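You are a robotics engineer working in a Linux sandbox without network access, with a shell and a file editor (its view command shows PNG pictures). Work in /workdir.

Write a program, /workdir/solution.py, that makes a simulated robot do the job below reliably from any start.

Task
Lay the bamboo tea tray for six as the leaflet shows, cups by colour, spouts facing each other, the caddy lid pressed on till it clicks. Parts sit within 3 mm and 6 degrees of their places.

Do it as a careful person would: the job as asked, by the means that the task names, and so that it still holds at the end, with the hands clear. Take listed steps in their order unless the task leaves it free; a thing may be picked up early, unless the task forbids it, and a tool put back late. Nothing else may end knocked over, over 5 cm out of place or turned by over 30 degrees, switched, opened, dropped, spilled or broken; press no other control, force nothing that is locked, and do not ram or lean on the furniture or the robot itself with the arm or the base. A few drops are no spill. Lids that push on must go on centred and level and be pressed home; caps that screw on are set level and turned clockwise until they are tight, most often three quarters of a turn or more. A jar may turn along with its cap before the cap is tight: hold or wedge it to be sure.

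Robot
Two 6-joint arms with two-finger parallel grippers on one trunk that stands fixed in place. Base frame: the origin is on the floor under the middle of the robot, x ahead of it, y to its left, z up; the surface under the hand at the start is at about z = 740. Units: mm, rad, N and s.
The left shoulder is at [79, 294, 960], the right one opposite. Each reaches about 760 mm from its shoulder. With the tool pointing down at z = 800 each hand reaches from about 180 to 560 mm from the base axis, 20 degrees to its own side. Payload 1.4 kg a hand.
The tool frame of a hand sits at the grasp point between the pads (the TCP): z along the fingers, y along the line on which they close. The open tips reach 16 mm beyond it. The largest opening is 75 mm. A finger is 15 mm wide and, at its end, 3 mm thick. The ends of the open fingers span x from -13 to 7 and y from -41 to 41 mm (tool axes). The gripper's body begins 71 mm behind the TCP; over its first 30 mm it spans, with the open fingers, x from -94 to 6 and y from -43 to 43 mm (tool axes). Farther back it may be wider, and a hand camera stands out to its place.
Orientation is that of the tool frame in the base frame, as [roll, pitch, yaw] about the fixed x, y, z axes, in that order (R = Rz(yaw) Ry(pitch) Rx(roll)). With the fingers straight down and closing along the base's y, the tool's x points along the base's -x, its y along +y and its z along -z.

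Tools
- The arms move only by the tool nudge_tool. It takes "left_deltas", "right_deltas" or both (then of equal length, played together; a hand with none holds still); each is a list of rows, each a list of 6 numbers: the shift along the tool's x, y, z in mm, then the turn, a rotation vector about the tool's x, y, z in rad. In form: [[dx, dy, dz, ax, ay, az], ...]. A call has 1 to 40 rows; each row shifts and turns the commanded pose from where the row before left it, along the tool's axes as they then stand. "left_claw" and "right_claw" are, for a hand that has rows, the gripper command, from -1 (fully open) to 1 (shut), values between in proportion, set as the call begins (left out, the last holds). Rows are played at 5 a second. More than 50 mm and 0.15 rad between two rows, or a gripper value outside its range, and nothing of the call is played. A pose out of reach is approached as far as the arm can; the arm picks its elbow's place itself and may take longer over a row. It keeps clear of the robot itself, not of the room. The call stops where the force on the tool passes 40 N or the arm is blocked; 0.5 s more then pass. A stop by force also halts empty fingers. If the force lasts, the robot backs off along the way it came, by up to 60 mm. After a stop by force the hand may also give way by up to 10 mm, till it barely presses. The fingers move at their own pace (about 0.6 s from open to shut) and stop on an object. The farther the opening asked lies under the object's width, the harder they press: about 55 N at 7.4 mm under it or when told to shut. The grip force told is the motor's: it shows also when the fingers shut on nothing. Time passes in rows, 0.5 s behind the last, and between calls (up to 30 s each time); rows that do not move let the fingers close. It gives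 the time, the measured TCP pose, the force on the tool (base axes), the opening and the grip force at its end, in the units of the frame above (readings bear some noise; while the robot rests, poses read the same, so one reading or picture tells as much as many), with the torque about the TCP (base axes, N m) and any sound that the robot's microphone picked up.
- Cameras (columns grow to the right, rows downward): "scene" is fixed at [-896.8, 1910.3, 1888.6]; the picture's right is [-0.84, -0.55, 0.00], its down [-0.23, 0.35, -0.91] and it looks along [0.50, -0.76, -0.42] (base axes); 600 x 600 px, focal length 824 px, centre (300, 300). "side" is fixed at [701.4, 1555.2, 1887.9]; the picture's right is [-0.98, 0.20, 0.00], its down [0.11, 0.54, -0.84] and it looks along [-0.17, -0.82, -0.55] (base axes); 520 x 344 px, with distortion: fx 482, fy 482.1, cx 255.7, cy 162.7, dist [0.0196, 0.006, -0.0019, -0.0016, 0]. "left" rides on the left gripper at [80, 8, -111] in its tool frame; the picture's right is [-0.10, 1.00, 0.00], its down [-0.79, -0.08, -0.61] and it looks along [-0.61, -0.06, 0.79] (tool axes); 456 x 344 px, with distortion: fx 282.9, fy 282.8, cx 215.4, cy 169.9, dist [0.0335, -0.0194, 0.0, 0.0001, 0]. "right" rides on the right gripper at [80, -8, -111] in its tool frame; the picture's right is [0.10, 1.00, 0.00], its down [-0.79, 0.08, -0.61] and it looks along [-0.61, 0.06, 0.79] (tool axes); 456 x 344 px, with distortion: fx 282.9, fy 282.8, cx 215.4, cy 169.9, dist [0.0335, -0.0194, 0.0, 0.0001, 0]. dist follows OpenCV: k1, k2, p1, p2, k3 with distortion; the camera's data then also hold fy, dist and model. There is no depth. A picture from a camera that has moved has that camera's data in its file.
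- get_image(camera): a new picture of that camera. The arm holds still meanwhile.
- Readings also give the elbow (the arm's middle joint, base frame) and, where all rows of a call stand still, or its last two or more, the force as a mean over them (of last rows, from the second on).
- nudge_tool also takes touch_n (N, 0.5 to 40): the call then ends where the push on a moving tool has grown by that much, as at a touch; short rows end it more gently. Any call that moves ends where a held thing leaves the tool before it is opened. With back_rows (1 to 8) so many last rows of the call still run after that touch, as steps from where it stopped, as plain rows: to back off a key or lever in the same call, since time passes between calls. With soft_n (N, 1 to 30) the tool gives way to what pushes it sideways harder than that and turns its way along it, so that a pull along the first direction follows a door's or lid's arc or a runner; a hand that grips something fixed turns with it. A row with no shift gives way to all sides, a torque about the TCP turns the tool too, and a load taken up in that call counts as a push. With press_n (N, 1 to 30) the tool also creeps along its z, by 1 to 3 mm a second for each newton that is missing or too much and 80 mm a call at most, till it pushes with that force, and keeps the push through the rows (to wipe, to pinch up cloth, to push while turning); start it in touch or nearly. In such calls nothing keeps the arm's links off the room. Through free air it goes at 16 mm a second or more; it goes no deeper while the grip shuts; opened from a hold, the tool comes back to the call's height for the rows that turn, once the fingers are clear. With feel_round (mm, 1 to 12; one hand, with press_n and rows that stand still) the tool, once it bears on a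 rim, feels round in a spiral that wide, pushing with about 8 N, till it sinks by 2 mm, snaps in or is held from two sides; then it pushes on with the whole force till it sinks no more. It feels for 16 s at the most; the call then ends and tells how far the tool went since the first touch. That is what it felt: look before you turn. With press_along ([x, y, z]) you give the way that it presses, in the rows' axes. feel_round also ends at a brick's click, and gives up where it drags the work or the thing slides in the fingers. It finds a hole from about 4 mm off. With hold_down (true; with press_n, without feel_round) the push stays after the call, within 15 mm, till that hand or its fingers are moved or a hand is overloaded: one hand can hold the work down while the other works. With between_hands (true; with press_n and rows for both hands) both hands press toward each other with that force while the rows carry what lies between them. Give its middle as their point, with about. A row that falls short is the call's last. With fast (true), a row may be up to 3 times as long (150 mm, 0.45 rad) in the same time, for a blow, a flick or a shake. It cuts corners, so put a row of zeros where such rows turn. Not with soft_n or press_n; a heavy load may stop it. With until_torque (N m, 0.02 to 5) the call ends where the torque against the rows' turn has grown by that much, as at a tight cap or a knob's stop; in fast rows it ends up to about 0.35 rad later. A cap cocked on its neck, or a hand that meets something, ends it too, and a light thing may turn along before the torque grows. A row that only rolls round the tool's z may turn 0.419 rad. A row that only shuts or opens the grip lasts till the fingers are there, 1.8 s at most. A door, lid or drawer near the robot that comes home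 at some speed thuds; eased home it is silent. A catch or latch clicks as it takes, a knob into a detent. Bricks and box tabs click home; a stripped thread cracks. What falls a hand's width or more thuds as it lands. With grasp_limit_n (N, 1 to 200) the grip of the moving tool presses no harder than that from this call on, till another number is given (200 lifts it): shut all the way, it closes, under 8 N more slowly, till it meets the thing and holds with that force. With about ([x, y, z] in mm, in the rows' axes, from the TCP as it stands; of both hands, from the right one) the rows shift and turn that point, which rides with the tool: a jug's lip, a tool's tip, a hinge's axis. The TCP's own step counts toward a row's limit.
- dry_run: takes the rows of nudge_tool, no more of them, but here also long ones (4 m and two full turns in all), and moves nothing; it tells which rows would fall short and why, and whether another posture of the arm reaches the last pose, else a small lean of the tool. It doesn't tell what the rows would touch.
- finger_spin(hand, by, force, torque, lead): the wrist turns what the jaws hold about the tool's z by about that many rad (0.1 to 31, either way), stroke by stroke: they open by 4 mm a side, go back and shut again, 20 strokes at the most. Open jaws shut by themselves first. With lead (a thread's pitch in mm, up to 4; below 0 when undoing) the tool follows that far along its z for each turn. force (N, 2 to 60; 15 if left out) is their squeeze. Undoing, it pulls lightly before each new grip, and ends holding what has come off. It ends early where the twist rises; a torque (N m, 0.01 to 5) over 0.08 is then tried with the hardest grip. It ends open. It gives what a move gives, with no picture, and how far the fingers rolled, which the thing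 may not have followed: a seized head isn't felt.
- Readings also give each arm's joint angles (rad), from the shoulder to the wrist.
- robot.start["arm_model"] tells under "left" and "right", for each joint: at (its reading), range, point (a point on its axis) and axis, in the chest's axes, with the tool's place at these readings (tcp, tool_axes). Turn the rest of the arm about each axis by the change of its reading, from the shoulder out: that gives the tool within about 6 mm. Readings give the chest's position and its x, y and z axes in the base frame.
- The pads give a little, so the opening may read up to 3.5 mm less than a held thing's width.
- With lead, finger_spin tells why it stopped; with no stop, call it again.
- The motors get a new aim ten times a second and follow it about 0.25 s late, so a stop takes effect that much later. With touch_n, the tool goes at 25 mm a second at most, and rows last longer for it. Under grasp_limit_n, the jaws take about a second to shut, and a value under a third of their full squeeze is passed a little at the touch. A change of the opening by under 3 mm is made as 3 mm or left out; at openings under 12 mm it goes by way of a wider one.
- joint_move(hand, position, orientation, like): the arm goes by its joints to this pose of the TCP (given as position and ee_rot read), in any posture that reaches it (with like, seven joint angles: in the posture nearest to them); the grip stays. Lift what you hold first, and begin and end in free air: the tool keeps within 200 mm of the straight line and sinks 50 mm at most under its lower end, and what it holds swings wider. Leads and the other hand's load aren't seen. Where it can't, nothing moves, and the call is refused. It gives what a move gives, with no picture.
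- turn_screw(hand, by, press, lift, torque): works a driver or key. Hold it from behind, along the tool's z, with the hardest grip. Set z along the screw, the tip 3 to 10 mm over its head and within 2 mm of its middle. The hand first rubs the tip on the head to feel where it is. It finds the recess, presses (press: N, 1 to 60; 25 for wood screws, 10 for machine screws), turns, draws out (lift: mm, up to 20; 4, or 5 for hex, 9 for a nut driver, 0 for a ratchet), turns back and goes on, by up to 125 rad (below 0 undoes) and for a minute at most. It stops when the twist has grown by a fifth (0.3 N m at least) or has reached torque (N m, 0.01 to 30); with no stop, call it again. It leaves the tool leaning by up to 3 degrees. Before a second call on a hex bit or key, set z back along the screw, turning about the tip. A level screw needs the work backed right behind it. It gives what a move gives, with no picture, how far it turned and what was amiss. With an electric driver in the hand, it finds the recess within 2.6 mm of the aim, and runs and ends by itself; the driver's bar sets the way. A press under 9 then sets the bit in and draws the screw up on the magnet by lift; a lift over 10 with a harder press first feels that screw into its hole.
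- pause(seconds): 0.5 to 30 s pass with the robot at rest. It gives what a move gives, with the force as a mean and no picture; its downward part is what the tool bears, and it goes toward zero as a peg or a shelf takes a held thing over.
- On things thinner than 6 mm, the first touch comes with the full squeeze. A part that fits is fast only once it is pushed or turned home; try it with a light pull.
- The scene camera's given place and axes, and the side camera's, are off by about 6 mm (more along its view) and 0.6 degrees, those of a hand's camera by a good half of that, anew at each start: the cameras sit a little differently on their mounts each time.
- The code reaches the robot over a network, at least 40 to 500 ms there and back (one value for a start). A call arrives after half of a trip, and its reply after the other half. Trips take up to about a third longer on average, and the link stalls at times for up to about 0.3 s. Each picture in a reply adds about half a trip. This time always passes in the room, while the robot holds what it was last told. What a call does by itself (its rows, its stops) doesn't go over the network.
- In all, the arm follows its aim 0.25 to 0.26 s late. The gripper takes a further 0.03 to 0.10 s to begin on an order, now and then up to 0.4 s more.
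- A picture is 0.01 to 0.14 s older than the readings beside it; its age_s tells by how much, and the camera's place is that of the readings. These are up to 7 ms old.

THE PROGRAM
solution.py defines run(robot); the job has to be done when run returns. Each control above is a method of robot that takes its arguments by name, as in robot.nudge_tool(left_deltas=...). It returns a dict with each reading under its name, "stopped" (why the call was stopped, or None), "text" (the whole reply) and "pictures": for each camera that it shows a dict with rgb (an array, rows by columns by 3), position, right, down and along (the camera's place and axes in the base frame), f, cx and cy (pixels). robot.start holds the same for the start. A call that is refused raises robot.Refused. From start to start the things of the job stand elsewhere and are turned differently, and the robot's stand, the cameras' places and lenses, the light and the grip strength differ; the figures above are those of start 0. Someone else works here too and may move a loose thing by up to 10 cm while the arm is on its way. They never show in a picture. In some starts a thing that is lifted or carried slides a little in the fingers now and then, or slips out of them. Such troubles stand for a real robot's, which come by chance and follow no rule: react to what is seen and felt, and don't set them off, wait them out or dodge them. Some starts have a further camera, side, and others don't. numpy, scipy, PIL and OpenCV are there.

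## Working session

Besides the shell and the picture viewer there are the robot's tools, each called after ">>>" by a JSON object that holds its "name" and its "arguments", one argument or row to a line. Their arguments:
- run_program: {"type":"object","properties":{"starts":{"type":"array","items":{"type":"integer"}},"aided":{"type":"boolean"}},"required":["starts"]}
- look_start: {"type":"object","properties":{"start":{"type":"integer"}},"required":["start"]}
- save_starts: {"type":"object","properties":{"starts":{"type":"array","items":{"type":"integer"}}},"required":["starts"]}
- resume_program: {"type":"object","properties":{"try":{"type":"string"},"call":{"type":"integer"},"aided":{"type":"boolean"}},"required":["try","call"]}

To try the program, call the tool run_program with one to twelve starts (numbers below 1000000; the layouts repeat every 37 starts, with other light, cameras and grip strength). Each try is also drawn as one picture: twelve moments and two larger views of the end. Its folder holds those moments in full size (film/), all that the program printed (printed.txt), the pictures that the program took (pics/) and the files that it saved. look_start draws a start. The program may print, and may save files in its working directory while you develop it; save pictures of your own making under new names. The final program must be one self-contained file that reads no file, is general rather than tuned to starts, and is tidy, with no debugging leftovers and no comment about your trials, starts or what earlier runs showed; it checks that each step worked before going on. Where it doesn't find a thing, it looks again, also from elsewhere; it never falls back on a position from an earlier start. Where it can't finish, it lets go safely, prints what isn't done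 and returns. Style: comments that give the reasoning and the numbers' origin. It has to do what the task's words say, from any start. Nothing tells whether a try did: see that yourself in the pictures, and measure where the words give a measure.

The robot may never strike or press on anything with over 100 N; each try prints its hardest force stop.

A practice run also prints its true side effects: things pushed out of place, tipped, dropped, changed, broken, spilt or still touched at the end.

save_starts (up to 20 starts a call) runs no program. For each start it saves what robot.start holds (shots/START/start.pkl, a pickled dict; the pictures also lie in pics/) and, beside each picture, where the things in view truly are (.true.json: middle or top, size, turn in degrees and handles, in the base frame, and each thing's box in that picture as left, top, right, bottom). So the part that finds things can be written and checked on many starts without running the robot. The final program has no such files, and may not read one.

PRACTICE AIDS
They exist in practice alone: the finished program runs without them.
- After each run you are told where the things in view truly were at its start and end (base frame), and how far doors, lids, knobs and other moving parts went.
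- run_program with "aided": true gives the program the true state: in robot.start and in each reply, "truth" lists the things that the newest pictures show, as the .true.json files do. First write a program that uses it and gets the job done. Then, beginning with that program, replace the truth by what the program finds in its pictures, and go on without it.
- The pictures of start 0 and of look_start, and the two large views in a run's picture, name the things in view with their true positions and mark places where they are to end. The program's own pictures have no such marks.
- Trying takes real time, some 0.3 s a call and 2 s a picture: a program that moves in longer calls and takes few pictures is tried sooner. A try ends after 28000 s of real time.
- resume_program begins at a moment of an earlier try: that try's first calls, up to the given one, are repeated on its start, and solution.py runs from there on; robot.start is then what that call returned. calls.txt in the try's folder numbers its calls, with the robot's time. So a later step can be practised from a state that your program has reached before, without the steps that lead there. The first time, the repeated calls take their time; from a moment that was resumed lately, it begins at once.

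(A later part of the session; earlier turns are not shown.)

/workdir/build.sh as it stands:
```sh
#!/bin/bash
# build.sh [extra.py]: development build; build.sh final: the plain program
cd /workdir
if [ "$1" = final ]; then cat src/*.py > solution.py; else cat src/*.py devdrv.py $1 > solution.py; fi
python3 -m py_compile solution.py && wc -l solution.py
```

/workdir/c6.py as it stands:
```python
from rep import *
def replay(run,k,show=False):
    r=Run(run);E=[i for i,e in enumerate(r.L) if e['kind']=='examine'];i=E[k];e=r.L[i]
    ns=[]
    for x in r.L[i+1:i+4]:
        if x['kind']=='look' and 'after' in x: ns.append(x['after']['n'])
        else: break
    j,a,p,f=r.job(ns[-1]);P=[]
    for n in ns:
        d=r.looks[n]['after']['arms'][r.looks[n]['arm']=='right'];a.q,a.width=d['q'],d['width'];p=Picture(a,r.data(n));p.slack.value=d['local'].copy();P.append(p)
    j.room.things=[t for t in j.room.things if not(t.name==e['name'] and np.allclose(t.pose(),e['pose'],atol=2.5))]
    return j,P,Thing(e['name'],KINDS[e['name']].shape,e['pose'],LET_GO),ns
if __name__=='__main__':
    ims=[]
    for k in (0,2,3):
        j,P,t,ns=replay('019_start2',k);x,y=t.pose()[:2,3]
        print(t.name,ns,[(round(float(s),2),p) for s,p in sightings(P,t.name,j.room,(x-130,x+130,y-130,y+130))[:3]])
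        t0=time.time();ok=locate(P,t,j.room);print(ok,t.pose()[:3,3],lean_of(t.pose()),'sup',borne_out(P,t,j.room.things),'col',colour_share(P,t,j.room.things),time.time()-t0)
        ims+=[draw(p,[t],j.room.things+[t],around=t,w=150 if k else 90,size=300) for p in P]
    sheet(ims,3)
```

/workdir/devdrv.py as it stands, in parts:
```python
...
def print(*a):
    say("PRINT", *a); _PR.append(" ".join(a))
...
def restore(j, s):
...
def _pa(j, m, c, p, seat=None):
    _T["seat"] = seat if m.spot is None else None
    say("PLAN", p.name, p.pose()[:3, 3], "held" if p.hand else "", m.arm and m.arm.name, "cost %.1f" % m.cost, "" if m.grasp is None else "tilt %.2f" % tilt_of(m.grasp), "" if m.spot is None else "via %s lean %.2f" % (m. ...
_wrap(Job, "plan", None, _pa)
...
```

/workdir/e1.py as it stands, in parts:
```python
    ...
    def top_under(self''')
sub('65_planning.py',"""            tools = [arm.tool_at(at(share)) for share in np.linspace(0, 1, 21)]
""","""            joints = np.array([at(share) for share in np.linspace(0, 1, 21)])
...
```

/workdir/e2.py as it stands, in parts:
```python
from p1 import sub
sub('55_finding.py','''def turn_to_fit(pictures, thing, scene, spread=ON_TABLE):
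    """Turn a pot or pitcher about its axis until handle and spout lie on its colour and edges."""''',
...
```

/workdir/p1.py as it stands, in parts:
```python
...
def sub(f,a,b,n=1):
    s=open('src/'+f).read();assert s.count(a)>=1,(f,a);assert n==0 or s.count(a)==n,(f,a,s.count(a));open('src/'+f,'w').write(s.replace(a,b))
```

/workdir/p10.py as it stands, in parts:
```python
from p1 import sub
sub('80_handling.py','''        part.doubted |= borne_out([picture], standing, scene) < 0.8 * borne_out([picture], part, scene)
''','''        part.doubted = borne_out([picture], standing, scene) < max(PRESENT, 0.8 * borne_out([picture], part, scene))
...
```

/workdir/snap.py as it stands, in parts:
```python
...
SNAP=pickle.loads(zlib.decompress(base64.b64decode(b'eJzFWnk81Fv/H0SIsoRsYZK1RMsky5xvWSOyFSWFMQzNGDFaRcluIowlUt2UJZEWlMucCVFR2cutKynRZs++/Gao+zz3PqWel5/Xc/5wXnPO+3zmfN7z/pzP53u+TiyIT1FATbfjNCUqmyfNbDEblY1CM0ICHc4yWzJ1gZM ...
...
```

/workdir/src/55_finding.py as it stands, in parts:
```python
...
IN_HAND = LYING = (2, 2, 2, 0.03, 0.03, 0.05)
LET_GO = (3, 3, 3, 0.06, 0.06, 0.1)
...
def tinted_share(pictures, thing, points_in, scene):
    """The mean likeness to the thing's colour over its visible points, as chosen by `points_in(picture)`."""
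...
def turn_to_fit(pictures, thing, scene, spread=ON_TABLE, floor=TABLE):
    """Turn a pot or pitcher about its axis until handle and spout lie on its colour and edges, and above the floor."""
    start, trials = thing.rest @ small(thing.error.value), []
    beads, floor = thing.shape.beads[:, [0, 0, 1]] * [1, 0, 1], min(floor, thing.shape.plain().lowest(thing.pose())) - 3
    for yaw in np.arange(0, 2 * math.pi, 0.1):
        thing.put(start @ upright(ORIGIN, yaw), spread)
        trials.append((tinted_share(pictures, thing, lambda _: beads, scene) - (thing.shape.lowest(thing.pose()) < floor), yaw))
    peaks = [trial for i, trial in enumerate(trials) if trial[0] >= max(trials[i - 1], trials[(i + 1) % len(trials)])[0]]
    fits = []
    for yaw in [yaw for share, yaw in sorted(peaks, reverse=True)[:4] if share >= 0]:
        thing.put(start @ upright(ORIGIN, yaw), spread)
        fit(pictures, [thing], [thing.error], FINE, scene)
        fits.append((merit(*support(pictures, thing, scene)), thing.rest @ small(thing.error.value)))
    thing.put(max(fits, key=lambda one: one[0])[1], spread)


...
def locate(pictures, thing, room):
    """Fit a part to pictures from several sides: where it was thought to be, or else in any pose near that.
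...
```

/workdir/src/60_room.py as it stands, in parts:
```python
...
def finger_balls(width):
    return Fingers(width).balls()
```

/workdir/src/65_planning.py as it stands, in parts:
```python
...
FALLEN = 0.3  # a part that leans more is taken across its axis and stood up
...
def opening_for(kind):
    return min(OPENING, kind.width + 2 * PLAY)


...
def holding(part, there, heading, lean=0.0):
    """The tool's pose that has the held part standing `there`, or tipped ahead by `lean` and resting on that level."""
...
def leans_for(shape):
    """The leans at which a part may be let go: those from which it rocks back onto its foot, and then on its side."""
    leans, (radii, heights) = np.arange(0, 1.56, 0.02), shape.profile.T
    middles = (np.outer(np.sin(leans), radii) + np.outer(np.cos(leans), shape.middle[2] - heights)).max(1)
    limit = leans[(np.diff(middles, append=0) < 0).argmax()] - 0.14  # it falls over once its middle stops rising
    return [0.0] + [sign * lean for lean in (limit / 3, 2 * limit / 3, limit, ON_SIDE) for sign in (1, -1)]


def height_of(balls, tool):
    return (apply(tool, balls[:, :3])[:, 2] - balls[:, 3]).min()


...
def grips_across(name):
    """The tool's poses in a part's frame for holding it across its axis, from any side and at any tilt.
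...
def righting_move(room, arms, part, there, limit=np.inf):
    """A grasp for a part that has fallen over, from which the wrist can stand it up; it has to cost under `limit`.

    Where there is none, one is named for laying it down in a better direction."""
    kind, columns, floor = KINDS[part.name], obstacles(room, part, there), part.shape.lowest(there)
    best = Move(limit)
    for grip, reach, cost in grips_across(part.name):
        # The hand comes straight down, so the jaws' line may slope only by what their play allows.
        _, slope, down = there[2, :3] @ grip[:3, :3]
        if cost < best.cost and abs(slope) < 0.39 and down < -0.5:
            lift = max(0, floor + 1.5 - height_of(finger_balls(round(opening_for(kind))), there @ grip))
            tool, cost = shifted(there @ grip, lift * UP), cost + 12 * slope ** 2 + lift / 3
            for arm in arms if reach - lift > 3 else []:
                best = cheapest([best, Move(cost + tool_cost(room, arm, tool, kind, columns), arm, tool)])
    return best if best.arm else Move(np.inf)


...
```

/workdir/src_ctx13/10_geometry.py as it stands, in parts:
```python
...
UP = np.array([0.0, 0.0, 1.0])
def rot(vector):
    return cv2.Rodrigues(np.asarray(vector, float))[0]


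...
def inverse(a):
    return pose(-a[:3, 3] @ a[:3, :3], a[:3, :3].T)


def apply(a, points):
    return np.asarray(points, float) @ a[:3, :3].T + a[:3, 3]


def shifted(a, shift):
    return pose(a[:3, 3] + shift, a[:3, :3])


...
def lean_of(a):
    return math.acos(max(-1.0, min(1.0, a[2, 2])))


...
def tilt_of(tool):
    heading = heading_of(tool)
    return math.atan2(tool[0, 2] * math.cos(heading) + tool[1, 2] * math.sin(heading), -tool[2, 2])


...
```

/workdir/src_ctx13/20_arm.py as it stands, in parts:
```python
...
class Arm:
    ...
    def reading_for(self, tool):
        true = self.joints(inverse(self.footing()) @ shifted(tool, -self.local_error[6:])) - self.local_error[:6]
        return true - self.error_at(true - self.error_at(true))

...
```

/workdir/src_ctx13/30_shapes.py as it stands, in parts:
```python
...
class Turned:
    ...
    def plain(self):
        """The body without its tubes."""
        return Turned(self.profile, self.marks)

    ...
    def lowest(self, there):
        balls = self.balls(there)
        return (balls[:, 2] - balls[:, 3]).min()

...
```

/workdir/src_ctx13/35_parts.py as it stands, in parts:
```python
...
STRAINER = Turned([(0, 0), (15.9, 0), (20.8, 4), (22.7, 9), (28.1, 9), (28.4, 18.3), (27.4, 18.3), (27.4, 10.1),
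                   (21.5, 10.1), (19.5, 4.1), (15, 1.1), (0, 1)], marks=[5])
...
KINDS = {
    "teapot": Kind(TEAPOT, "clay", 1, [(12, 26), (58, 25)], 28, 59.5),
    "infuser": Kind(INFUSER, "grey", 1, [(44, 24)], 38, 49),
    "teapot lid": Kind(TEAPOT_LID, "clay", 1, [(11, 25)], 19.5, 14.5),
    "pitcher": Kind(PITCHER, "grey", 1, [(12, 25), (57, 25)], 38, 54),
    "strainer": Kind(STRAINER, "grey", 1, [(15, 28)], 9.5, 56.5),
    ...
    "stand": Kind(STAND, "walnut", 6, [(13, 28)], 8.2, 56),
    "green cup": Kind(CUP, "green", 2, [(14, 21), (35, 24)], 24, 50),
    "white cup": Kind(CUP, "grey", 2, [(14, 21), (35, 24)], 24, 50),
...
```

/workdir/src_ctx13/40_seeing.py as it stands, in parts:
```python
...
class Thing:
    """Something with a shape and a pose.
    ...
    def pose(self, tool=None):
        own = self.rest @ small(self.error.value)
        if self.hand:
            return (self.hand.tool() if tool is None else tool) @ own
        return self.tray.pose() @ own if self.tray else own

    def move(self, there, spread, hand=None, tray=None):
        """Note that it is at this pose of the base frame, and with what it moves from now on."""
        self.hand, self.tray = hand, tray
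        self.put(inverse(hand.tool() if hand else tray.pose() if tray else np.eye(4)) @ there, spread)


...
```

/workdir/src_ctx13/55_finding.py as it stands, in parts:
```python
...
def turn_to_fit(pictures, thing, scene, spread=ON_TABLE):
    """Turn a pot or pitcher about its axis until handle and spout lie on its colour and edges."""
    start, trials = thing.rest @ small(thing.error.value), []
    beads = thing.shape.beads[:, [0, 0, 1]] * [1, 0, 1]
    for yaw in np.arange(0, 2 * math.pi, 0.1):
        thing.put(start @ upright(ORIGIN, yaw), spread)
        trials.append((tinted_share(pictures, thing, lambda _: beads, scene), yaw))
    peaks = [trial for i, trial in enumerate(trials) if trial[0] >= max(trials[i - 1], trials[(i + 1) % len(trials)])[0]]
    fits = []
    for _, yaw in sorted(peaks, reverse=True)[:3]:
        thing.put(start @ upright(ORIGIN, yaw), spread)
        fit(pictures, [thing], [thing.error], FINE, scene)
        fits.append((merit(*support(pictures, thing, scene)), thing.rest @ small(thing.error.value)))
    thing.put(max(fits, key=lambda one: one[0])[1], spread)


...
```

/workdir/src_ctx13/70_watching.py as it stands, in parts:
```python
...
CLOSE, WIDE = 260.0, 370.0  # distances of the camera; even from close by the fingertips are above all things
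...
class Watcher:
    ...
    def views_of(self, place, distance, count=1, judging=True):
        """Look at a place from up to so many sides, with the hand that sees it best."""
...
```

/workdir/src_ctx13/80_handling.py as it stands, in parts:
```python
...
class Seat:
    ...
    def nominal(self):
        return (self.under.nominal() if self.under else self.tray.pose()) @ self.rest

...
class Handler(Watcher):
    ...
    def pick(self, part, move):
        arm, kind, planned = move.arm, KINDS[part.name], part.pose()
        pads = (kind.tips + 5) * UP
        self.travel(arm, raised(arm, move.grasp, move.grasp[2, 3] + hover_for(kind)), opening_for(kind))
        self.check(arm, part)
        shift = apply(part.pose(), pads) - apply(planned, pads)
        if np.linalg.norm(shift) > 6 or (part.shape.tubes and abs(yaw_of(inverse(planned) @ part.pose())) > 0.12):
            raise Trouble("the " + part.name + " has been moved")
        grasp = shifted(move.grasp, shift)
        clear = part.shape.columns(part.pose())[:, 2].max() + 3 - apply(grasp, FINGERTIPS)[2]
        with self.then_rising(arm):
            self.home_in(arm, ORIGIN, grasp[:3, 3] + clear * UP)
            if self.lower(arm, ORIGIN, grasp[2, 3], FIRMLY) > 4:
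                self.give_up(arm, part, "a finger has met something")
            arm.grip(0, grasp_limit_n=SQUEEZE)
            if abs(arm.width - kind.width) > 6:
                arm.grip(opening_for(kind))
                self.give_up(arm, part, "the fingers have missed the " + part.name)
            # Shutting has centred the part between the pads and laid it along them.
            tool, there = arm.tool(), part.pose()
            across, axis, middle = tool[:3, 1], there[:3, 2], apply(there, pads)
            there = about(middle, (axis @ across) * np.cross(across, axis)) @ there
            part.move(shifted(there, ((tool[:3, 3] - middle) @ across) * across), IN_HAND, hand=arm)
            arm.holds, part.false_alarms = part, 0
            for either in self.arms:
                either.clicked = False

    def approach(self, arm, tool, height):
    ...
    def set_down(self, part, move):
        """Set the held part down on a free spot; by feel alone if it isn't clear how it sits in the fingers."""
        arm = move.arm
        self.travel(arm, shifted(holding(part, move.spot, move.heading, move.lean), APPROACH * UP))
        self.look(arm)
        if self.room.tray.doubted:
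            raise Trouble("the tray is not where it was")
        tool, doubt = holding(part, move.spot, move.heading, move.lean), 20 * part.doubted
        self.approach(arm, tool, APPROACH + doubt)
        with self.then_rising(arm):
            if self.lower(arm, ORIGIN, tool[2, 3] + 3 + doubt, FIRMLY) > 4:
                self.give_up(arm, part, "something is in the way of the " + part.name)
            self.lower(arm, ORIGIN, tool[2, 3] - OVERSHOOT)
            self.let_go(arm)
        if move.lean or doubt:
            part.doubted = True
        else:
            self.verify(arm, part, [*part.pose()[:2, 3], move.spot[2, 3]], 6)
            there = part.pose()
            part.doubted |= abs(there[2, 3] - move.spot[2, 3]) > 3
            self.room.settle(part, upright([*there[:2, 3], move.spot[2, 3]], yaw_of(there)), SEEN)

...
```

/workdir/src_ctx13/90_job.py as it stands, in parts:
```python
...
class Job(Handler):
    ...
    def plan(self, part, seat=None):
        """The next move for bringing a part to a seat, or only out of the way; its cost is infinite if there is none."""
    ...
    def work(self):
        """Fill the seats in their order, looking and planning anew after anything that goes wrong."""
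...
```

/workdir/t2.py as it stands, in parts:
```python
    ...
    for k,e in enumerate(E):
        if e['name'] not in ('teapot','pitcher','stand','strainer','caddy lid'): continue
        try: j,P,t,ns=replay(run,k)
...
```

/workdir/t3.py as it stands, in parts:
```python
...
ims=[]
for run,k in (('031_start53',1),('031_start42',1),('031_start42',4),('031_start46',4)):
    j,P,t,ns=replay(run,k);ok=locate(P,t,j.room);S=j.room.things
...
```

```bash
cd /workdir; cat > e3.py <<'E'
from p1 import sub
sub('55_finding.py','sorted(peaks, reverse=True)[:4] if','sorted(peaks, reverse=True)[:3] if')
sub('55_finding.py','''    beads, floor = thing.shape.beads[:, [0, 0, 1]] * [1, 0, 1], min(floor, thing.shape.plain().lowest(thing.pose())) - 3
''','''    beads = thing.shape.beads[:, [0, 0, 1]] * [1, 0, 1]
    floor = min(floor, thing.shape.plain().lowest(thing.pose())) - 3
''')
sub('55_finding.py','''        trials.append((tinted_share(pictures, thing, lambda _: beads, scene) - (thing.shape.lowest(thing.pose()) < floor), yaw))
''','''        sunk = thing.shape.lowest(thing.pose()) < floor
        trials.append((-1 if sunk else tinted_share(pictures, thing, lambda _: beads, scene), yaw))
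''')
sub('80_handling.py','''            arm.holds, part.false_alarms = part, 0
''','''            arm.holds, part.false_alarms = part, 0
            # Lying down, it may have shown the spout's direction wrongly; it is stood up and looked at first.
            part.doubted = bool(part.shape.tubes) and lean_of(there) > FALLEN
''')
sub('80_handling.py','''        if move.lean or doubt:
''','''        if move.lean or doubt or part.shape.tubes:
''')
E
python3 e3.py; ./build.sh; python3 smoke.py; awk 'length>125' src/*.py | wc -l; awk '{print length}' src/*.py | sort -n | tail -3; cat src/40_seeing.py src/50_calibrating.py
```

```text
2626 solution.py

    data = self.robot.get_image(camera=arm.name)["pictures"][arm.name]
           ~~~~~~~~~~~~~~~~~~~~^^^^^^^^^^^^^^^^^
  File "/workdir/solution.py", line 2540, in f
    r = getattr(s._r, k)(**kw); _T["n"] += 1; _T["t"] = r.get("time_s", _T["t"])
  File "/workdir/smoke.py", line 10, in get_image
    if s.n>6: raise ValueError('enough')
              ^^^^^^^^^^^^^^^^^^^^^^^^^^
ValueError: enough

t=0 troubles -1 []
ok
2
123
127
129
# ---------------------------------------------------------------------------
# Seeing: poses and the arms' errors are fitted to the edges in the pictures.
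# ---------------------------------------------------------------------------

def small(error):
    return pose(error[:3], rot(error[3:]))


class Thing:
    """Something with a shape and a pose.

    `rest` is counted from the tool while a `hand` holds it, from the `tray` while it rides on that."""

    def __init__(self, name, shape, rest=None, spread=(1,) * 6, hand=None, tray=None):
        self.name, self.shape, self.hand, self.tray = name, shape, hand, tray
        self.doubted = False  # a picture did not show it where it was
        self.false_alarms = 0
        self.put(rest, spread)

    def put(self, rest, spread):
        self.rest, self.error = rest, Unknown(spread)

    def pose(self, tool=None):
        own = self.rest @ small(self.error.value)
        if self.hand:
            return (self.hand.tool() if tool is None else tool) @ own
        return self.tray.pose() @ own if self.tray else own

    def move(self, there, spread, hand=None, tray=None):
        """Note that it is at this pose of the base frame, and with what it moves from now on."""
        self.hand, self.tray = hand, tray
        self.put(inverse(hand.tool() if hand else tray.pose() if tray else np.eye(4)) @ there, spread)


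class Picture:
    """A hand camera's picture, with the joint readings at which it was taken."""

    BODY_ROW = 255  # from this row on the gripper's body is in the way
    # What the calibration leaves unexplained: errors of the joints, and a shift.
    SLACK = np.array([0.0025, 0.0015, 0.0015, 0.002, 0.003, 0.003, 0.1, 0.1, 0.1])

    def __init__(self, arm, data):
        self.arm, self.rgb = arm, data["rgb"]
        self.smooth = cv2.GaussianBlur(self.rgb.astype(np.float32), (0, 0), 0.7)
        self.focal, self.centre = np.array([data["f"], data["fy"]]), np.array([data["cx"], data["cy"]])
        self.distortion = data["dist"][:2]
        self.q = arm.q
        self.slack = Unknown(self.SLACK)
        self.fingers = Thing("fingers", Fingers(arm.width), np.eye(4), hand=arm)
        self.mask()

    def tool(self):
        return self.arm.tool_at(self.q, self.slack.value)

    def camera(self):
        return self.tool() @ self.arm.mount()

    def project(self, points):
        """Pixels of points given in the camera's frame."""
        flat = points[..., :2] / np.maximum(points[..., 2:], 1.0)
        square = np.minimum((flat * flat).sum(-1, keepdims=True), 1.5)
        return flat * (1 + square * (self.distortion[0] + square * self.distortion[1])) * self.focal + self.centre

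    def mask(self):
        """Mark the pixels that show the room rather than the hand, the robot's platform or the picture's border."""
        self.free = np.zeros(self.rgb.shape[:2], np.uint8)
        self.free[3:self.BODY_ROW, 3:-3] = 1
        rows, columns = np.indices(self.free.shape)
        # The platform lies on one side of the plane through the eye and its front edge.
        camera = self.camera()
        x, y, z = np.cross(PLATFORM - camera[:3, 3], [0, 1, 0]) @ camera[:3, :3]
        self.free[x * (columns - self.centre[0]) / self.focal[0] + y * (rows - self.centre[1]) / self.focal[1] + z < 0] = 0
        for slab in self.fingers.shape.slabs():
            pixels = self.project(apply(inverse(self.arm.mount()), slab))
            cv2.fillConvexPoly(self.free, cv2.convexHull(pixels.round().astype(np.int32)), 0)
        self.free = cv2.erode(self.free, np.ones((5, 5), np.uint8))

    def shows(self, pixels):
        rows, columns = self.free.shape
        at = np.clip(np.rint(pixels), 0, [columns - 1, rows - 1]).astype(int)
        return self.free[at[..., 1], at[..., 0]] > 0

    def colours(self, pixels, image=None):
        pixels = pixels.astype(np.float32)
        return cv2.remap(self.smooth if image is None else image, pixels[..., 0], pixels[..., 1],
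                         cv2.INTER_CUBIC, borderMode=cv2.BORDER_REPLICATE)

    def from_above(self, xs, ys, height):
        """The pixels of a level grid at this height, where it is in view, and how far away."""
        view = inverse(self.camera()).astype(np.float32)
        seen = (xs[:, None, None] * view[:3, 0] + ys[None, :, None] * view[:3, 1]
                + np.float32(height) * view[:3, 2] + view[:3, 3])
        pixels = self.project(seen)
        return pixels, self.shows(pixels) & (seen[..., 2] > 30), np.linalg.norm(seen, axis=2)

    def tints(self):
        """For each colour in COLOURS, how likely each pixel is of it."""
        light = np.log(cv2.pyrDown(self.rgb).astype(np.float32) + 12) - self.arm.table_colour
        shade = np.stack([light[..., 0] - light[..., 1], light[..., 2] - light[..., 1], light.mean(2)], -1)
        odds = {name: (1 + (((shade - np.float32(mean)) / np.float32(spread)) ** 2).sum(2) / 6) ** -4.5
                / math.prod(spread) for name, (mean, spread) in COLOURS.items()}
        total = sum(odds.values()) + 1.0  # one more share stands for any other colour
        return {name: share / total for name, share in odds.items()}

    def tint(self, colour, pixels):
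        return self.colours(pixels.reshape(-1, pixels.shape[-2], 2) / 2, self.tints[colour]).reshape(pixels.shape[:-1])

    def unhidden(self, points, others, tool):
        """Which of these points (camera frame) have none of the other things in front of them."""
        view = inverse(tool @ self.arm.mount())
        clear = np.ones(len(points), bool)
        lengths = np.linalg.norm(points, axis=1)
        for other in others:
            there = view @ other.pose(tool if other.hand is self.arm else None)
            middle = apply(there, other.shape.middle)
            along = np.minimum(points @ middle / lengths, lengths)
            near = clear & (middle @ middle - along * (2 * points @ middle / lengths - along) < other.shape.ball ** 2)
            if near.any():
                back = inverse(there)
                clear[near] = ~other.shape.hides(apply(back, points[near]), back[:3, 3])
        return clear

    def outline(self, thing, scene=()):
        """The thing's visible edge points in its own frame, their pixels and the edges' normals there."""
        tool = self.tool()
        there = inverse(tool @ self.arm.mount()) @ thing.pose(tool)
        eye = inverse(there)[:3, 3]
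        if thing is not self.fingers:
            x, y, z = apply(there, thing.shape.middle)
            if z < -thing.shape.ball or max(abs(x) - 0.87 * z, -y - 0.61 * z, y - 0.33 * z) > 1.4 * thing.shape.ball:
                return np.zeros((0, 3)), np.zeros((0, 2)), np.zeros((0, 2))
        points, directions = thing.shape.edges(eye, max(2.0, np.linalg.norm(eye) / 80))
        seen = apply(there, points)
        pixels = self.project(seen)
        along = self.project(seen + 0.5 * directions @ there[:3, :3].T) - pixels
        normals = along[:, ::-1] * [1, -1] / (np.linalg.norm(along, axis=1)[:, None] + 1e-9)
        keep = seen[:, 2] > 30
        if thing is not self.fingers:
            keep &= self.shows(pixels)
            keep[keep] = self.unhidden(seen[keep], [other for other in scene if other is not thing], tool)
        return points[keep], pixels[keep], normals[keep]

    def edges_near(self, pixels, normals, reach, signed):
        """Offset along each normal to the best edge within `reach` pixels, and its contrast."""
        pitch = 0.5 if reach < 8 else 1.0
        steps = np.arange(-reach - 2, reach + 2.01, pitch)
        spots = pixels[:, None] + steps[:, None] * normals[:, None]
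        beside = 1.2 * normals[:, None, ::-1] * [1, -1]
        colours = (self.colours(spots - beside) + self.colours(spots) + self.colours(spots + beside)) / 3
        slope = (colours[:, 2:] - colours[:, :-2]) / (2 * pitch)
        light = slope.mean(2)
        # Changes of hue count more than those of brightness, which shadows cause too.
        strength = light if signed else np.sqrt(light ** 2 + 3 * ((slope - light[..., None]) ** 2).mean(2))
        level = colours[:, 1:-1].mean(2) + 25
        steps, rows = steps[1:-1], np.arange(len(pixels))
        inner = strength[:, 1:-1]
        peaks = (inner >= strength[:, 2:]) & (inner > strength[:, :-2]) & (inner > 0)
        merit = np.sqrt(np.abs(inner) / level[:, 1:-1]) * np.exp(-0.7 * (steps[1:-1] / reach) ** 2) * peaks
        best = merit.argmax(1) + 1
        before, top, after = strength[rows, best - 1], strength[rows, best], strength[rows, best + 1]
        offsets = steps[best] + pitch * np.clip(0.5 * (before - after) / (before - 2 * top + after - 1e-9), -1, 1)
        return offsets, np.where(peaks.any(1), top / level[rows, best], 0.0)

    def match(self, thing, scene, reach):
        """Edge points of a thing with their offsets from the picture's edges and their weights."""
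        points, pixels, normals = self.outline(thing, scene)
        if not len(points):
            return points, normals, np.zeros(0), np.zeros(0)
        offsets, contrast = self.edges_near(pixels, normals, reach, thing.shape.signed)
        weights = contrast ** 2 / (contrast ** 2 + 0.03 ** 2)  # the table's grain stays under 0.03
        if thing is not self.fingers:
            weights *= self.shows(pixels + offsets[:, None] * normals)
        return points, normals, offsets, weights

    def bears_out(self, thing, scene):
        """The pixels of the thing's outline, and for each a share from 0 to 1 of an edge right on it."""
        points, _, offsets, weights = self.match(thing, scene, 2.5)
        pixels = self.project(apply(inverse(self.camera()) @ thing.pose(self.tool()), points))
        return pixels, weights * np.exp(-0.5 * (offsets / 0.9) ** 2)

    def camera_motions(self, unknowns):
        """How the camera moves, in its own frame, for each component of these unknowns."""
        back, motions = inverse(self.camera()), {}
        for unknown in (self.arm.mount_error, self.arm.joint_error, self.slack):
            if unknown in unknowns:
                columns = []
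                for i, value in enumerate(unknown.value):
                    unknown.value[i] = value + 1e-5
                    step = back @ self.camera()
                    unknown.value[i] = value
                    columns.append(np.concatenate([step[:3, 3], turn_of(step[:3, :3])]) / 1e-5)
                motions[unknown] = np.array(columns).T
        return motions


def fit(pictures, things, unknowns, reaches, scene=(), fingers=False):
    """Adjust the unknowns until the things' edges lie on those in the pictures.

    One robust Gauss-Newton step is made for each search reach (pixels).
    Returns each unknown's standard deviations."""
    ends = np.cumsum([len(unknown.value) for unknown in unknowns])
    slots = {unknown: slice(end - len(unknown.value), end) for unknown, end in zip(unknowns, ends)}
    for reach in reaches:
        scale = max(0.5, reach / 4)
        stiffness = np.concatenate([unknown.spread for unknown in unknowns]) ** -2.0
        normal = np.diag(stiffness)
        pull = stiffness * np.concatenate([unknown.mean - unknown.value for unknown in unknowns])
        for picture in pictures:
            tool, motions = picture.tool(), None
            view = inverse(tool @ picture.arm.mount())
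            for thing in list(things) + [picture.fingers] * fingers:
                points, normals, offsets, weights = picture.match(thing, scene, reach)
                if len(points) < 4:
                    continue
                motions = picture.camera_motions(slots) if motions is None else motions
                seen = apply(view @ thing.pose(tool), points)
                slope = normals * picture.focal / seen[:, 2:]
                slope = np.column_stack([slope, -(slope * seen[:, :2]).sum(1) / seen[:, 2]])
                by_camera = -np.hstack([slope, np.cross(seen, slope)])
                blocks = {unknown: by_camera @ motion for unknown, motion in motions.items()
                          if thing.hand is None or unknown is picture.arm.mount_error}
                for moved in (thing, thing.tray):
                    if moved and moved.error in slots:
                        there = view @ moved.pose(tool)
                        along = slope @ there[:3, :3]
                        turned = np.cross(apply(inverse(there), seen), along)
                        blocks[moved.error] = np.hstack([along @ rot(moved.error.value[3:]).T, turned])
                weights = weights / (1 + (offsets / scale) ** 2) ** 2 / (1.5 * scale) ** 2
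                for one, a in blocks.items():
                    pull[slots[one]] += a.T @ (weights * offsets)
                    for other, b in blocks.items():
                        normal[slots[one], slots[other]] += (a.T * weights) @ b
        step = np.linalg.solve(normal, pull)
        for unknown in unknowns:
            unknown.value += step[slots[unknown]]
    deviations = np.sqrt(np.diag(np.linalg.inv(normal)))
    return {unknown: deviations[slots[unknown]] for unknown in unknowns}


def support(pictures, thing, scene=()):
    """How many of the thing's edge points have an edge on them, and how many are in view."""
    borne = [picture.bears_out(thing, scene)[1] for picture in pictures]
    return sum(shares.sum() for shares in borne), sum(len(shares) for shares in borne)


# ---------------------------------------------------------------------------
# Calibrating: the fingers tell how a camera sits, the tray what the joints read wrong.
# ---------------------------------------------------------------------------

COARSE = (16, 12, 9, 6, 4, 3)  # search reaches in pixels, step by step
FINE = (4, 3, 2, 2)
TRAY_SPREAD = (60, 60, 0.1, 0.0005, 0.0005, 0.2)


def merit(found, total):
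    """Evidence for a fit: edges that are there count for it, missing ones against it."""
    return found - 0.35 * total


def calibrate_mount(arm, pictures):
    """Fit the camera's place to the fingers' outline, from several first guesses."""
    error, trials = arm.mount_error, []
    for guess in np.vstack([np.zeros(6), 5 * np.eye(6)[:3], -5 * np.eye(6)[:3]]):
        error.value = guess
        fit(pictures[::3], [], [error], COARSE, fingers=True)
        trials.append((sum(support([picture], picture.fingers)[0] for picture in pictures[::3]), error.value))
    error.value = max(trials, key=lambda trial: trial[0])[1]
    fit(pictures, [], [error], FINE, fingers=True)
    for picture in pictures:
        picture.mask()


def tray_guesses(picture, count=2):
    """Rough poses of the tray: rectangles of thin dark lines in the picture as seen from above."""
    pitch, size = 5.0, 93
    xs, ys = np.arange(-50, 950, pitch, np.float32), np.arange(-560, 560, pitch, np.float32)
    light = np.log(picture.smooth.mean(2) + 15)
    light[picture.free == 0] = 0
    lines = np.minimum(cv2.morphologyEx(light, cv2.MORPH_BLACKHAT, np.ones((15, 15))), 0.5)
    pixels, visible, distance = picture.from_above(xs, ys, TABLE + Tray.RIM)
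    lines = picture.colours(pixels, cv2.GaussianBlur(lines, (0, 0), 1.5))
    lines = cv2.GaussianBlur(lines * (visible & (distance < 650)), (0, 0), 1.2)
    corners = np.array([(1, 1, 0), (1, -1, 0), (-1, -1, 0), (-1, 1, 0)]) * [*Tray.HALF - 3, 0] / pitch
    peaks = []
    for yaw in np.arange(0, math.pi, math.pi / 48):
        for scale in (0.9, 1.0, 1.1):  # an uncalibrated arm misjudges its height by a tenth
            template = np.zeros((size, size), np.float32)
            for grown, value in ((0.86, -0.5), (1.14, -0.5), (1.0, 1.0)):
                outline = (corners * scale * grown @ rot([0, 0, yaw]).T)[:, 1::-1] + size // 2
                cv2.polylines(template, [outline.round().astype(np.int32)], True, value)
            _, score, _, (column, row) = cv2.minMaxLoc(cv2.matchTemplate(lines, template, cv2.TM_CCORR))
            peaks.append((score, upright([xs[row + size // 2], ys[column + size // 2], TABLE], yaw)))
    guesses = []
    for _, guess in sorted(peaks, key=lambda peak: -peak[0]):
        if len(guesses) < count and all(flat_distance(guess, other) > 25
                                        or abs(wrap(4 * (yaw_of(guess) - yaw_of(other)))) > 0.5 for other in guesses):
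            guesses.append(guess)
    # Only the recesses tell which side is which.
    return [guess @ upright([0, 0, 0], quarter * math.pi / 2) for guess in guesses for quarter in range(4)]


def calibrate_joints(arm, pictures):
    """Find the tray with this arm alone and fit its joints' errors; returns the tray as it sees it."""
    tray, error, trials = Thing("tray", Tray()), arm.joint_error, []
    for picture in pictures:
        error.value = np.zeros(len(ERROR_MEAN))
        for guess in tray_guesses(picture):
            error.value = np.zeros(len(ERROR_MEAN))
            tray.put(guess, TRAY_SPREAD)
            fit([picture], [tray], [tray.error, error], (24, 20) + COARSE)
            trials.append((merit(*support([picture], tray)), picture, tray.pose(), error.value))
    outcomes = []
    for _, first, guess, error.value in sorted(trials, key=lambda trial: -trial[0])[:3]:
        tray.put(guess, TRAY_SPREAD)
        used = [first]
        for picture in sorted(pictures, key=lambda picture: np.abs(picture.q - first.q).sum())[1:]:
            if join(picture, tray):
                used.append(picture)
                fit(used, [tray], [tray.error, error] + [one.slack for one in used], FINE)
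        outcomes.append((merit(*support(used, tray)), tray.pose(), error.value.copy(),
                         [picture.slack.value for picture in pictures], len(used)))
        for picture in pictures:
            picture.slack.value = np.zeros(9)
    score, found, error.value, slacks, count = max(outcomes, key=lambda outcome: outcome[0])
    for picture, slack in zip(pictures, slacks):
        picture.slack.value = slack
    return found if count >= 2 and score > 60 else None


def join(picture, tray):
    """Pull one more picture onto the tray, from several first guesses; True if it fits."""
    if len(picture.outline(tray)[0]) < 60:
        return False
    slack, narrow, trials = picture.slack, picture.slack.spread, []
    slack.spread = 5 * narrow
    for guess in np.vstack([np.zeros(9), 0.04 * np.eye(9)[[0, 2, 3, 5]], -0.04 * np.eye(9)[[0, 2, 3, 5]]]):
        slack.value = guess
        fit([picture], [tray], [slack], (24,) + COARSE)
        found, total = support([picture], tray)
        trials.append((merit(found, total), slack.value))
        if found > 0.55 * total > 30:
            break
    score, best = max(trials, key=lambda trial: trial[0])
    slack.spread, slack.value = narrow, best if score > 5 else np.zeros(9)
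    return score > 5


def calibrate_colour(arm, pictures, tray):
    """Take the table's colour round the tray as this camera's reference."""
    xs, ys = np.arange(260, 620, 6, np.float32), np.arange(-400, 400, 6, np.float32) + np.float32(tray.pose()[1, 3])
    grid = np.stack(np.meshgrid(xs, ys, [TABLE], indexing="ij"), -1)[:, :, 0]
    beside = (np.abs(apply(inverse(tray.pose()), grid)[..., :2]) > Tray.HALF + 20).any(2)
    samples = []
    for picture in pictures:
        pixels, visible, distance = picture.from_above(xs, ys, TABLE)
        samples.append(picture.colours(pixels)[visible & beside & (distance < 550)])
    arm.table_colour = np.log(np.median(np.vstack(samples), axis=0) + 12)
```

```bash
cd /workdir; cat > t5.py <<'E'
from c6 import *
for n in ('stand','strainer','caddy lid','teapot lid','green cup','infuser','teapot','pitcher','caddy','brush'): print(n,np.round(leans_for(KINDS[n].shape),2))
for run,k in (('031_start38',3),('031_start39',14),('031_start39',16),('031_start46',8),('031_start53',1),('031_start42',1),('031_start42',4)):
    j,P,t,ns=replay(run,k);ok=locate(P,t,j.room);j.room.things.append(t)
    m=righting_move(j.room,j.arms,t,t.pose())
    print(run,k,t.name,t.pose()[:3,3].round(),'lean %.2f'%lean_of(t.pose()),'cost %.1f'%m.cost,m.arm and (m.arm.name,round(tilt_of(m.grasp),2)))
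E
python3 t5.py
```

```text
stand [ 0.    0.47 -0.47  0.93 -0.93  1.4  -1.4   1.55 -1.55]
strainer [ 0.    0.47 -0.47  0.93 -0.93  1.4  -1.4   1.55 -1.55]
caddy lid [ 0.    0.37 -0.37  0.75 -0.75  1.12 -1.12  1.55 -1.55]
teapot lid [ 0.    0.37 -0.37  0.75 -0.75  1.12 -1.12  1.55 -1.55]
green cup [ 0.    0.14 -0.14  0.28 -0.28  0.42 -0.42  1.55 -1.55]
infuser [ 0.    0.19 -0.19  0.37 -0.37  0.56 -0.56  1.55 -1.55]
teapot [ 0.    0.15 -0.15  0.29 -0.29  0.44 -0.44  1.55 -1.55]
pitcher [ 0.    0.13 -0.13  0.27 -0.27  0.4  -0.4   1.55 -1.55]
caddy [ 0.    0.15 -0.15  0.29 -0.29  0.44 -0.44  1.55 -1.55]
brush [ 0.    0.01 -0.01  0.03 -0.03  0.04 -0.04  1.55 -1.55]
031_start38 3 strainer [ 303. -442.  760.] lean 3.10 cost inf None
031_start39 14 stand [612. 162. 756.] lean 3.14 cost inf None
031_start39 16 stand [413.  52. 778.] lean 3.13 cost inf None
031_start46 8 caddy lid [ 478. -359.  752.] lean 3.04 cost inf None
031_start53 1 teapot [413. 152. 771.] lean 1.58 cost inf None
031_start42 1 teapot [430. 135. 771.] lean 1.59 cost inf None
031_start42 4 teapot [455. 116. 770.] lean 1.56 cost inf None
```

```bash
cd /workdir; cat > e4.py <<'E'
from p1 import sub
sub('65_planning.py','''            for arm in arms if reach - lift > 3 else []:
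''','''            # Lifted off the floor, the fingertips still have to reach the axis; that of an upturned part rises to them.
            for arm in arms if reach - lift > 3 or there[2, 2] < -0.9 else []:
''')
E
python3 e4.py; ./build.sh; cat > t5.py <<'E'
from c6 import *
import time
for run,k in (('031_start38',3),('031_start39',14),('031_start39',16),('031_start46',8)):
    j,P,t,ns=replay(run,k);ok=locate(P,t,j.room);j.room.things.append(t);t0=time.time()
    m=righting_move(j.room,j.arms,t,t.pose())
    print(run,k,t.name,t.pose()[:3,3].round(),'lean %.2f'%lean_of(t.pose()),'cost %.1f'%m.cost,m.arm and (m.arm.name,round(tilt_of(m.grasp),2),m.grasp[:3,3].round(1)),time.time()-t0)
    if m.arm:
        a=m.arm;a.q=a.goal=a.reading_for(m.grasp);a.width=KINDS[t.name].width;t.move(t.pose(),IN_HAND,hand=a);a.holds=t;t0=time.time()
        n=j.plan(t,[s for s in j.seats if s.name==t.name][-1]);print('   ',n.cost,n.spot is not None and n.spot[:3,3],n.lean,n.spot is not None and tilt_of(holding(t,n.spot,n.heading,n.lean)),time.time()-t0)
E
python3 t5.py
```

```text
2627 solution.py
031_start38 3 strainer [ 303. -442.  760.] lean 3.10 cost 16.2 ('right', 0.87, array([ 304.7, -435.1,  758. ])) 0.12088608741760254
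    7.206143993432437 [ 318.23 -102.26  761.96] -1.55 -0.7500035739225805 57.937901973724365
031_start39 14 stand [612. 162. 756.] lean 3.14 cost 21.2 ('left', -0.84, array([611.1, 167.8, 773.2])) 0.09555482864379883
    3.151243470138731 [395.97  28.47 761.96] 1.4 0.899999268557574 40.72386169433594
031_start39 16 stand [413.  52. 778.] lean 3.13 cost 13.3 ('left', 0.94, array([404.6,  54.4, 777.8])) 0.09634971618652344
    5.680413220918142 [395.88  29.03 761.95] -1.4 -0.7999842722657087 52.86221265792847
031_start46 8 caddy lid [ 478. -359.  752.] lean 3.04 cost inf None 0.1671452522277832
```

```bash
cd /workdir; sed -n 195,232p src/30_shapes.py; cat > t6.py <<'E'
from c6 import *
for name in ('stand','strainer','caddy lid'):
    kind=KINDS[name];there=pose([0,0,kind.shape.height],rot([math.pi,0,0]))
    for grip,reach,cost in grips_across(name)[::48]:
        _, slope, down = there[2, :3] @ grip[:3, :3]
        if down<-0.5:
            lift=max(0,1.5-height_of(finger_balls(round(opening_for(kind))),there@grip));tool=shifted(there@grip,lift*UP)
            band=[apply(inverse(tool),[0,0,z])[[0,2]].round(1) for z in (2,5,8)]
            print(name,'tilt %.2f reach %.1f lift %.1f cost %.1f'%(tilt_of(tool),reach,lift,cost),band)
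E
python3 t6.py
```

```text
    def placed(self, points, side):
        return (points + [0, self.width / 2, 0]) * [1, side, 1]

    def edges(self, eye, spacing):
        pieces = []
        for side in (1, -1):
            pieces.append(strokes(self.placed(self.BACK[:-1], side)[::side], 4.0))
            pieces.append(strokes(self.placed(self.TIP, side)[::side], 1.0))
            if self.width > 30:
                pieces.append(strokes(self.placed(self.FRONT[:-1], side)[::-side], 4.0))
        return np.vstack([p for p, _ in pieces]), np.vstack([d for _, d in pieces])

    def balls(self):
        """Spheres (x, y, z, radius) that cover both fingers."""
        balls = []
        for z in (15, 10, 3, -6, -17, -30, -44, -58):
            thickness = np.interp(-z, -self.BACK[:, 2], self.BACK[:, 1])
            front, radius = np.interp(-z, [-16, *-self.FRONT[:, 2]], [-5, *self.FRONT[:, 0]]), thickness / 2
            count = 2 + int((6 - front) / max(8, thickness))
            for share in np.linspace(0, 1, count):
                size = max(1.5, radius * (1 - 0.6 * share))  # the fingers thin out toward their front edge
                balls += [(6 - size + share * (front - 6 + 2 * size), side * (self.width / 2 + size), z, size)
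                          for side in (1, -1)]
        # Each finger is mounted on a plate as long as the gripper's body.
        balls += [(x, side * (self.width / 2 + 15), -64, 12) for x in range(-84, 0, 16) for side in (1, -1)]
        return np.array(balls)

    def slabs(self):
        """Convex slices that together fill both fingers."""
        levels = [np.vstack([self.TIP, (-4, 0, 15)])]
        for x, y, z in self.BACK[1:]:
            front = np.interp(-z, -self.FRONT[:, 2], self.FRONT[:, 0])
            levels.append(np.array([(x, y, z), (x, 0, z), (front, 0, z)]))
        return [self.placed(np.vstack(pair), side) for pair in zip(levels, levels[1:]) for side in (1, -1)]


stand tilt 0.74 reach 7.2 lift 8.7 cost 23.9 [array([ 4.4, 16.4]), array([ 2.4, 14.2]), array([ 0.4, 12. ])]
stand tilt 0.84 reach 7.2 lift 8.8 cost 8.6 [array([ 5.1, 15.8]), array([ 2.9, 13.8]), array([ 0.7, 11.8])]
stand tilt 0.94 reach 7.2 lift 8.8 cost 8.0 [array([ 5.7, 15. ]), array([ 3.3, 13.3]), array([ 0.9, 11.5])]
stand tilt 1.04 reach 7.2 lift 8.6 cost 7.5 [array([ 6.1, 14.2]), array([ 3.6, 12.7]), array([ 1. , 11.1])]
stand tilt -1.04 reach 7.2 lift 44.7 cost 6.7 [array([-41.3,  32.4]), array([-38.7,  30.9]), array([-36.1,  29.4])]
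stand tilt -0.94 reach 7.2 lift 34.3 cost 7.1 [array([-30.4,  30.1]), array([-28. ,  28.3]), array([-25.5,  26.5])]
stand tilt -0.84 reach 7.2 lift 23.6 cost 7.5 [array([-20.2,  25.7]), array([-18. ,  23.7]), array([-15.7,  21.7])]
stand tilt -0.74 reach 7.2 lift 12.7 cost 22.9 [array([-11.1,  19.3]), array([-9.1, 17.1]), array([-7.1, 14.9])]
stand tilt -0.64 reach 7.2 lift 6.1 cost 23.4 [array([-6.1, 14.9]), array([-4.4, 12.5]), array([-2.6, 10.1])]
strainer tilt 0.74 reach 8.5 lift 8.7 cost 23.9 [array([ 5.1, 15.8]), array([ 3.1, 13.6]), array([ 1. , 11.4])]
strainer tilt 0.84 reach 8.5 lift 8.6 cost 8.6 [array([ 5.8, 15.1]), array([ 3.6, 13.1]), array([ 1.3, 11.1])]
strainer tilt 0.94 reach 8.5 lift 8.5 cost 8.0 [array([ 6.3, 14.2]), array([ 3.9, 12.4]), array([ 1.5, 10.6])]
strainer tilt 1.04 reach 8.5 lift 8.3 cost 7.5 [array([ 6.7, 13.2]), array([ 4.1, 11.7]), array([ 1.5, 10.2])]
strainer tilt -1.04 reach 8.5 lift 44.4 cost 6.7 [array([-41.9,  31.4]), array([-39.3,  29.9]), array([-36.7,  28.4])]
strainer tilt -0.94 reach 8.5 lift 34.1 cost 7.1 [array([-31. ,  29.2]), array([-28.6,  27.5]), array([-26.2,  25.7])]
strainer tilt -0.84 reach 8.5 lift 23.5 cost 7.5 [array([-20.8,  24.9]), array([-18.6,  22.9]), array([-16.4,  20.9])]
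strainer tilt -0.74 reach 8.5 lift 12.6 cost 22.9 [array([-11.8,  18.7]), array([-9.7, 16.5]), array([-7.7, 14.3])]
strainer tilt -0.64 reach 8.5 lift 6.2 cost 23.4 [array([-6.8, 14.5]), array([-5. , 12.1]), array([-3.2,  9.7])]
caddy lid tilt 0.74 reach 5.0 lift 3.9 cost 23.9 [array([ 3.3, 17.4]), array([ 1.3, 15.2]), array([-0.7, 13. ])]
caddy lid tilt 0.84 reach 5.0 lift 4.1 cost 23.4 [array([ 4., 17.]), array([ 1.8, 15. ]), array([-0.4, 13. ])]
caddy lid tilt 0.94 reach 5.0 lift 4.3 cost 22.9 [array([ 4.7, 16.5]), array([ 2.2, 14.7]), array([-0.2, 12.9])]
caddy lid tilt 1.04 reach 5.0 lift 4.3 cost 22.5 [array([ 5.2, 15.8]), array([ 2.6, 14.3]), array([ 0. , 12.8])]
caddy lid tilt -1.04 reach 5.0 lift 40.4 cost 21.8 [array([-40.4,  34. ]), array([-37.8,  32.5]), array([-35.2,  31. ])]
caddy lid tilt -0.94 reach 5.0 lift 29.8 cost 22.1 [array([-29.4,  31.5]), array([-26.9,  29.7]), array([-24.5,  28. ])]
caddy lid tilt -0.84 reach 5.0 lift 18.9 cost 22.5 [array([-19.1,  26.9]), array([-16.9,  24.9]), array([-14.6,  22.9])]
caddy lid tilt -0.74 reach 5.0 lift 7.9 cost 22.9 [array([-10. ,  20.3]), array([-8. , 18.1]), array([-6. , 15.9])]
caddy lid tilt -0.64 reach 5.0 lift 1.2 cost 23.4 [array([-5.1, 15.7]), array([-3.3, 13.3]), array([-1.5, 10.9])]
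```

```bash
cd /workdir; cat > e5.py <<'E'
from p1 import sub
sub('65_planning.py','''            # Lifted off the floor, the fingertips still have to reach the axis; that of an upturned part rises to them.
            for arm in arms if reach - lift > 3 or there[2, 2] < -0.9 else []:
''','''            # Lifted off the floor, the fingertips still have to pass the axis; that of an upturned part rises to them.
            for arm in arms if reach - lift > (3 if there[2, 2] > -0.9 else -2) else []:
''')
E
python3 e5.py; ./build.sh; sed -i 's/^        a=m.arm;/        continue;a=m.arm;/' t5.py; python3 t5.py; cat mksnap.py; ./seg.sh 031_start38 128 146 150; ./seg.sh 031_start39 604 660 150 | grep -v "look\|move"
```

```text
2627 solution.py
031_start38 3 strainer [ 303. -442.  760.] lean 3.10 cost 16.2 ('right', 0.87, array([ 304.7, -435.1,  758. ])) 0.07342720031738281
031_start39 14 stand [612. 162. 756.] lean 3.14 cost inf None 0.15600132942199707
031_start39 16 stand [413.  52. 778.] lean 3.13 cost 13.3 ('left', 0.94, array([404.6,  54.4, 777.8])) 0.13812637329101562
031_start46 8 caddy lid [ 478. -359.  752.] lean 3.04 cost inf None 0.17697787284851074
# mksnap.py run look_n|fill:seat [extra.py]  -> snap.py (embeds the snapshot)
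import sys,pickle,base64,zlib
L=pickle.load(open(f'/workdir/runs/{sys.argv[1]}/log.pkl','rb'))
if sys.argv[2].startswith('fill:'): s=[e['before'] for e in L if e['kind']=='fill' and e['seat']==int(sys.argv[2][5:])][0]
else: s=[e['after'] for e in L if e['kind']=='look' and 'after' in e and e['after']['n']==int(sys.argv[2])][0]
print('call',s['n'])
open('/workdir/snap.py','w').write('import base64,zlib\nSNAP=pickle.loads(zlib.decompress(base64.b64decode(%r)))\n_T["n"]=SNAP["n"]\n'%base64.b64encode(zlib.compress(pickle.dumps(s)))+''.join(open(f).read() for f in sys.argv[3:]))
#128 move 7 sh 0.28 steer err [1.2 -0.1 1.5] turn 5
#129 move 12 sh 0.40 steer err [1.6 2.3 0.6] turn 7
#129 DROP PRINT strainer [384.5 -370.9 865.2]
#130 REPLY None ['heard: thud']
#130 move 2 sh 0.51 steer err [0.8 1.2 0.6] turn 8
#131 grip 0 -> 0.0 force [-1. -0.1 0.3]
#131 PRINT Trying again, as the strainer slipped out of the fingers.
#132 move 10 sh 0.19 steer err [0.4 -2.5 1.3] turn 6
#133 look tool[2.9 -1.3 0.7] tray 91/111 
#134 move 10 sh 0.23 steer err [0.2 -0.9 -0. ] turn 3
#135 look tool[0.1 -0.6 0. ] tray 158/213 
#136 move 17 sh 0.27 steer err [-0.4 -1.2 0.1] turn 7
#137 look tool[-1.2 0.7 0.3] tray 61/84 
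#138 move 8 sh -0.15 steer err [1.4 -0.7 1.3] turn 4
#139 look tool[-1.8 0.3 0.3] tray 0/0 
#140 move 10 sh 0.09 steer err [0.2 0.1 -0.5] turn 5
#141 look tool[0.7 0.3 0.2] tray 38/55 
#142 move 17 sh -0.05 steer err [0.1 -1. 1.2] turn 9
#143 look tool[-1.8 0.2 -0.1] tray 0/0 
#143 EXAMINED strainer True [301.8 -431.7 743.1] -> [302.3 -442.4 734.1] lean 1
#143 EXAMINED strainer True [423.5 -317.4 740.2] -> [302.3 -442.4 734.1] lean 1
#143 PLAN strainer [302.3 -442.4 734.1] right cost 0.5 tilt 0.10 
#144 move 20 sh 0.31 steer err [-0. -1.9 -0.1] turn 9
#145 look tool[-4.3 1.8 -0.8] focus[-0.4 -1.1 -0.7] sup 83/106 tray 0/1 
#146 move 12 sh 0.41 hop err [-1. -0.4 -0.6] turn 8
#606 EXAMINED stand True [612.3 162.6 732.9] -> [612.3 162.3 733.2] lean 0
#606 EXAMINED stand True [554.6 115.7 762.2] -> [612.3 162.3 733.2] lean 0
#606 PLAN stand [612.3 162.3 733.2] left cost 1.5 tilt 0.50 
#611 lower 0.5
#612 grip 0 -> 54.8 force [-2. 0.9 1.4]
#615 line up [0. 0. 0.] q [-50.8 40.7 171.2 56.3 -7.1 8.9]
#624 lower 0.8
#626 grip 67 -> 66.7 force [-0.3 0.2 2. ]
#628 SITS stand True [-0.2 -0.8 -0.7] nominal 0.8 lean 0.0 hops 2 dips 1
#628 PLAN green cup [407.5 -307.1 739.8] right cost 0.5 tilt 0.30 
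#637 lower -0.2
#638 grip 0 -> 48.3 force [-0.5 1.1 1.7]
#642 PAUSE
#643 line up [1.2 -0.1 -0. ] q [78.2 100.3 68.6 112.7 2.5 0.1]
#652 lower 13.7
#654 line up [0.5 -0.6 0. ] q [78.4 98.2 99.8 80.8 3.4 -0. ]
```

```bash
cd /workdir; grep -n "EXAMINED stand" runs/031_start39/dev.txt | cut -c1-120; cat > ex33.py <<'E'
def DEV(j):
    restore(j,SNAP); _T["cap"]=304+330
    t=Thing("strainer",STRAINER,pose([302.3,-442.4,734.1]),LET_GO); t.doubted=True; j.room.things.append(t)
    j.seats=j.seats[:5]; j.work(); j.views_of(j.seats[4].nominal()[:3,3],CLOSE,2)
E
python3 mksnap.py 031_start38 143 ex33.py; ./build.sh snap.py
```

```text
385: 633.7 #371 EXAMINED stand True [429.3 224.  740.5] -> [429.8 224.1 740. ] lean 0
386: 633.7 #371 EXAMINED stand True [489.8 202.2 740.3] -> [429.8 224.1 740. ] lean 0
640:1043.8 #606 EXAMINED stand True [612.3 162.6 732.9] -> [612.3 162.3 733.2] lean 0
641:1043.8 #606 EXAMINED stand True [554.6 115.7 762.2] -> [612.3 162.3 733.2] lean 0
857:1376.8 #804 EXAMINED stand True [413.1  52.3 755.7] -> [413.1  52.2 756.2] lean 0
858:1376.8 #804 EXAMINED stand True [434.9  75.2 756.1] -> [413.1  52.2 756.2] lean 0
919:1463.3 #866 EXAMINED stand True [438.5  74.5 755.5] -> [438.3  74.4 756.2] lean 0
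1520:2291.9 #1381 EXAMINED stand True [437.9  73.9 755.7] -> [428.5  68.1 756.2] lean 0
call 143
2634 solution.py
```

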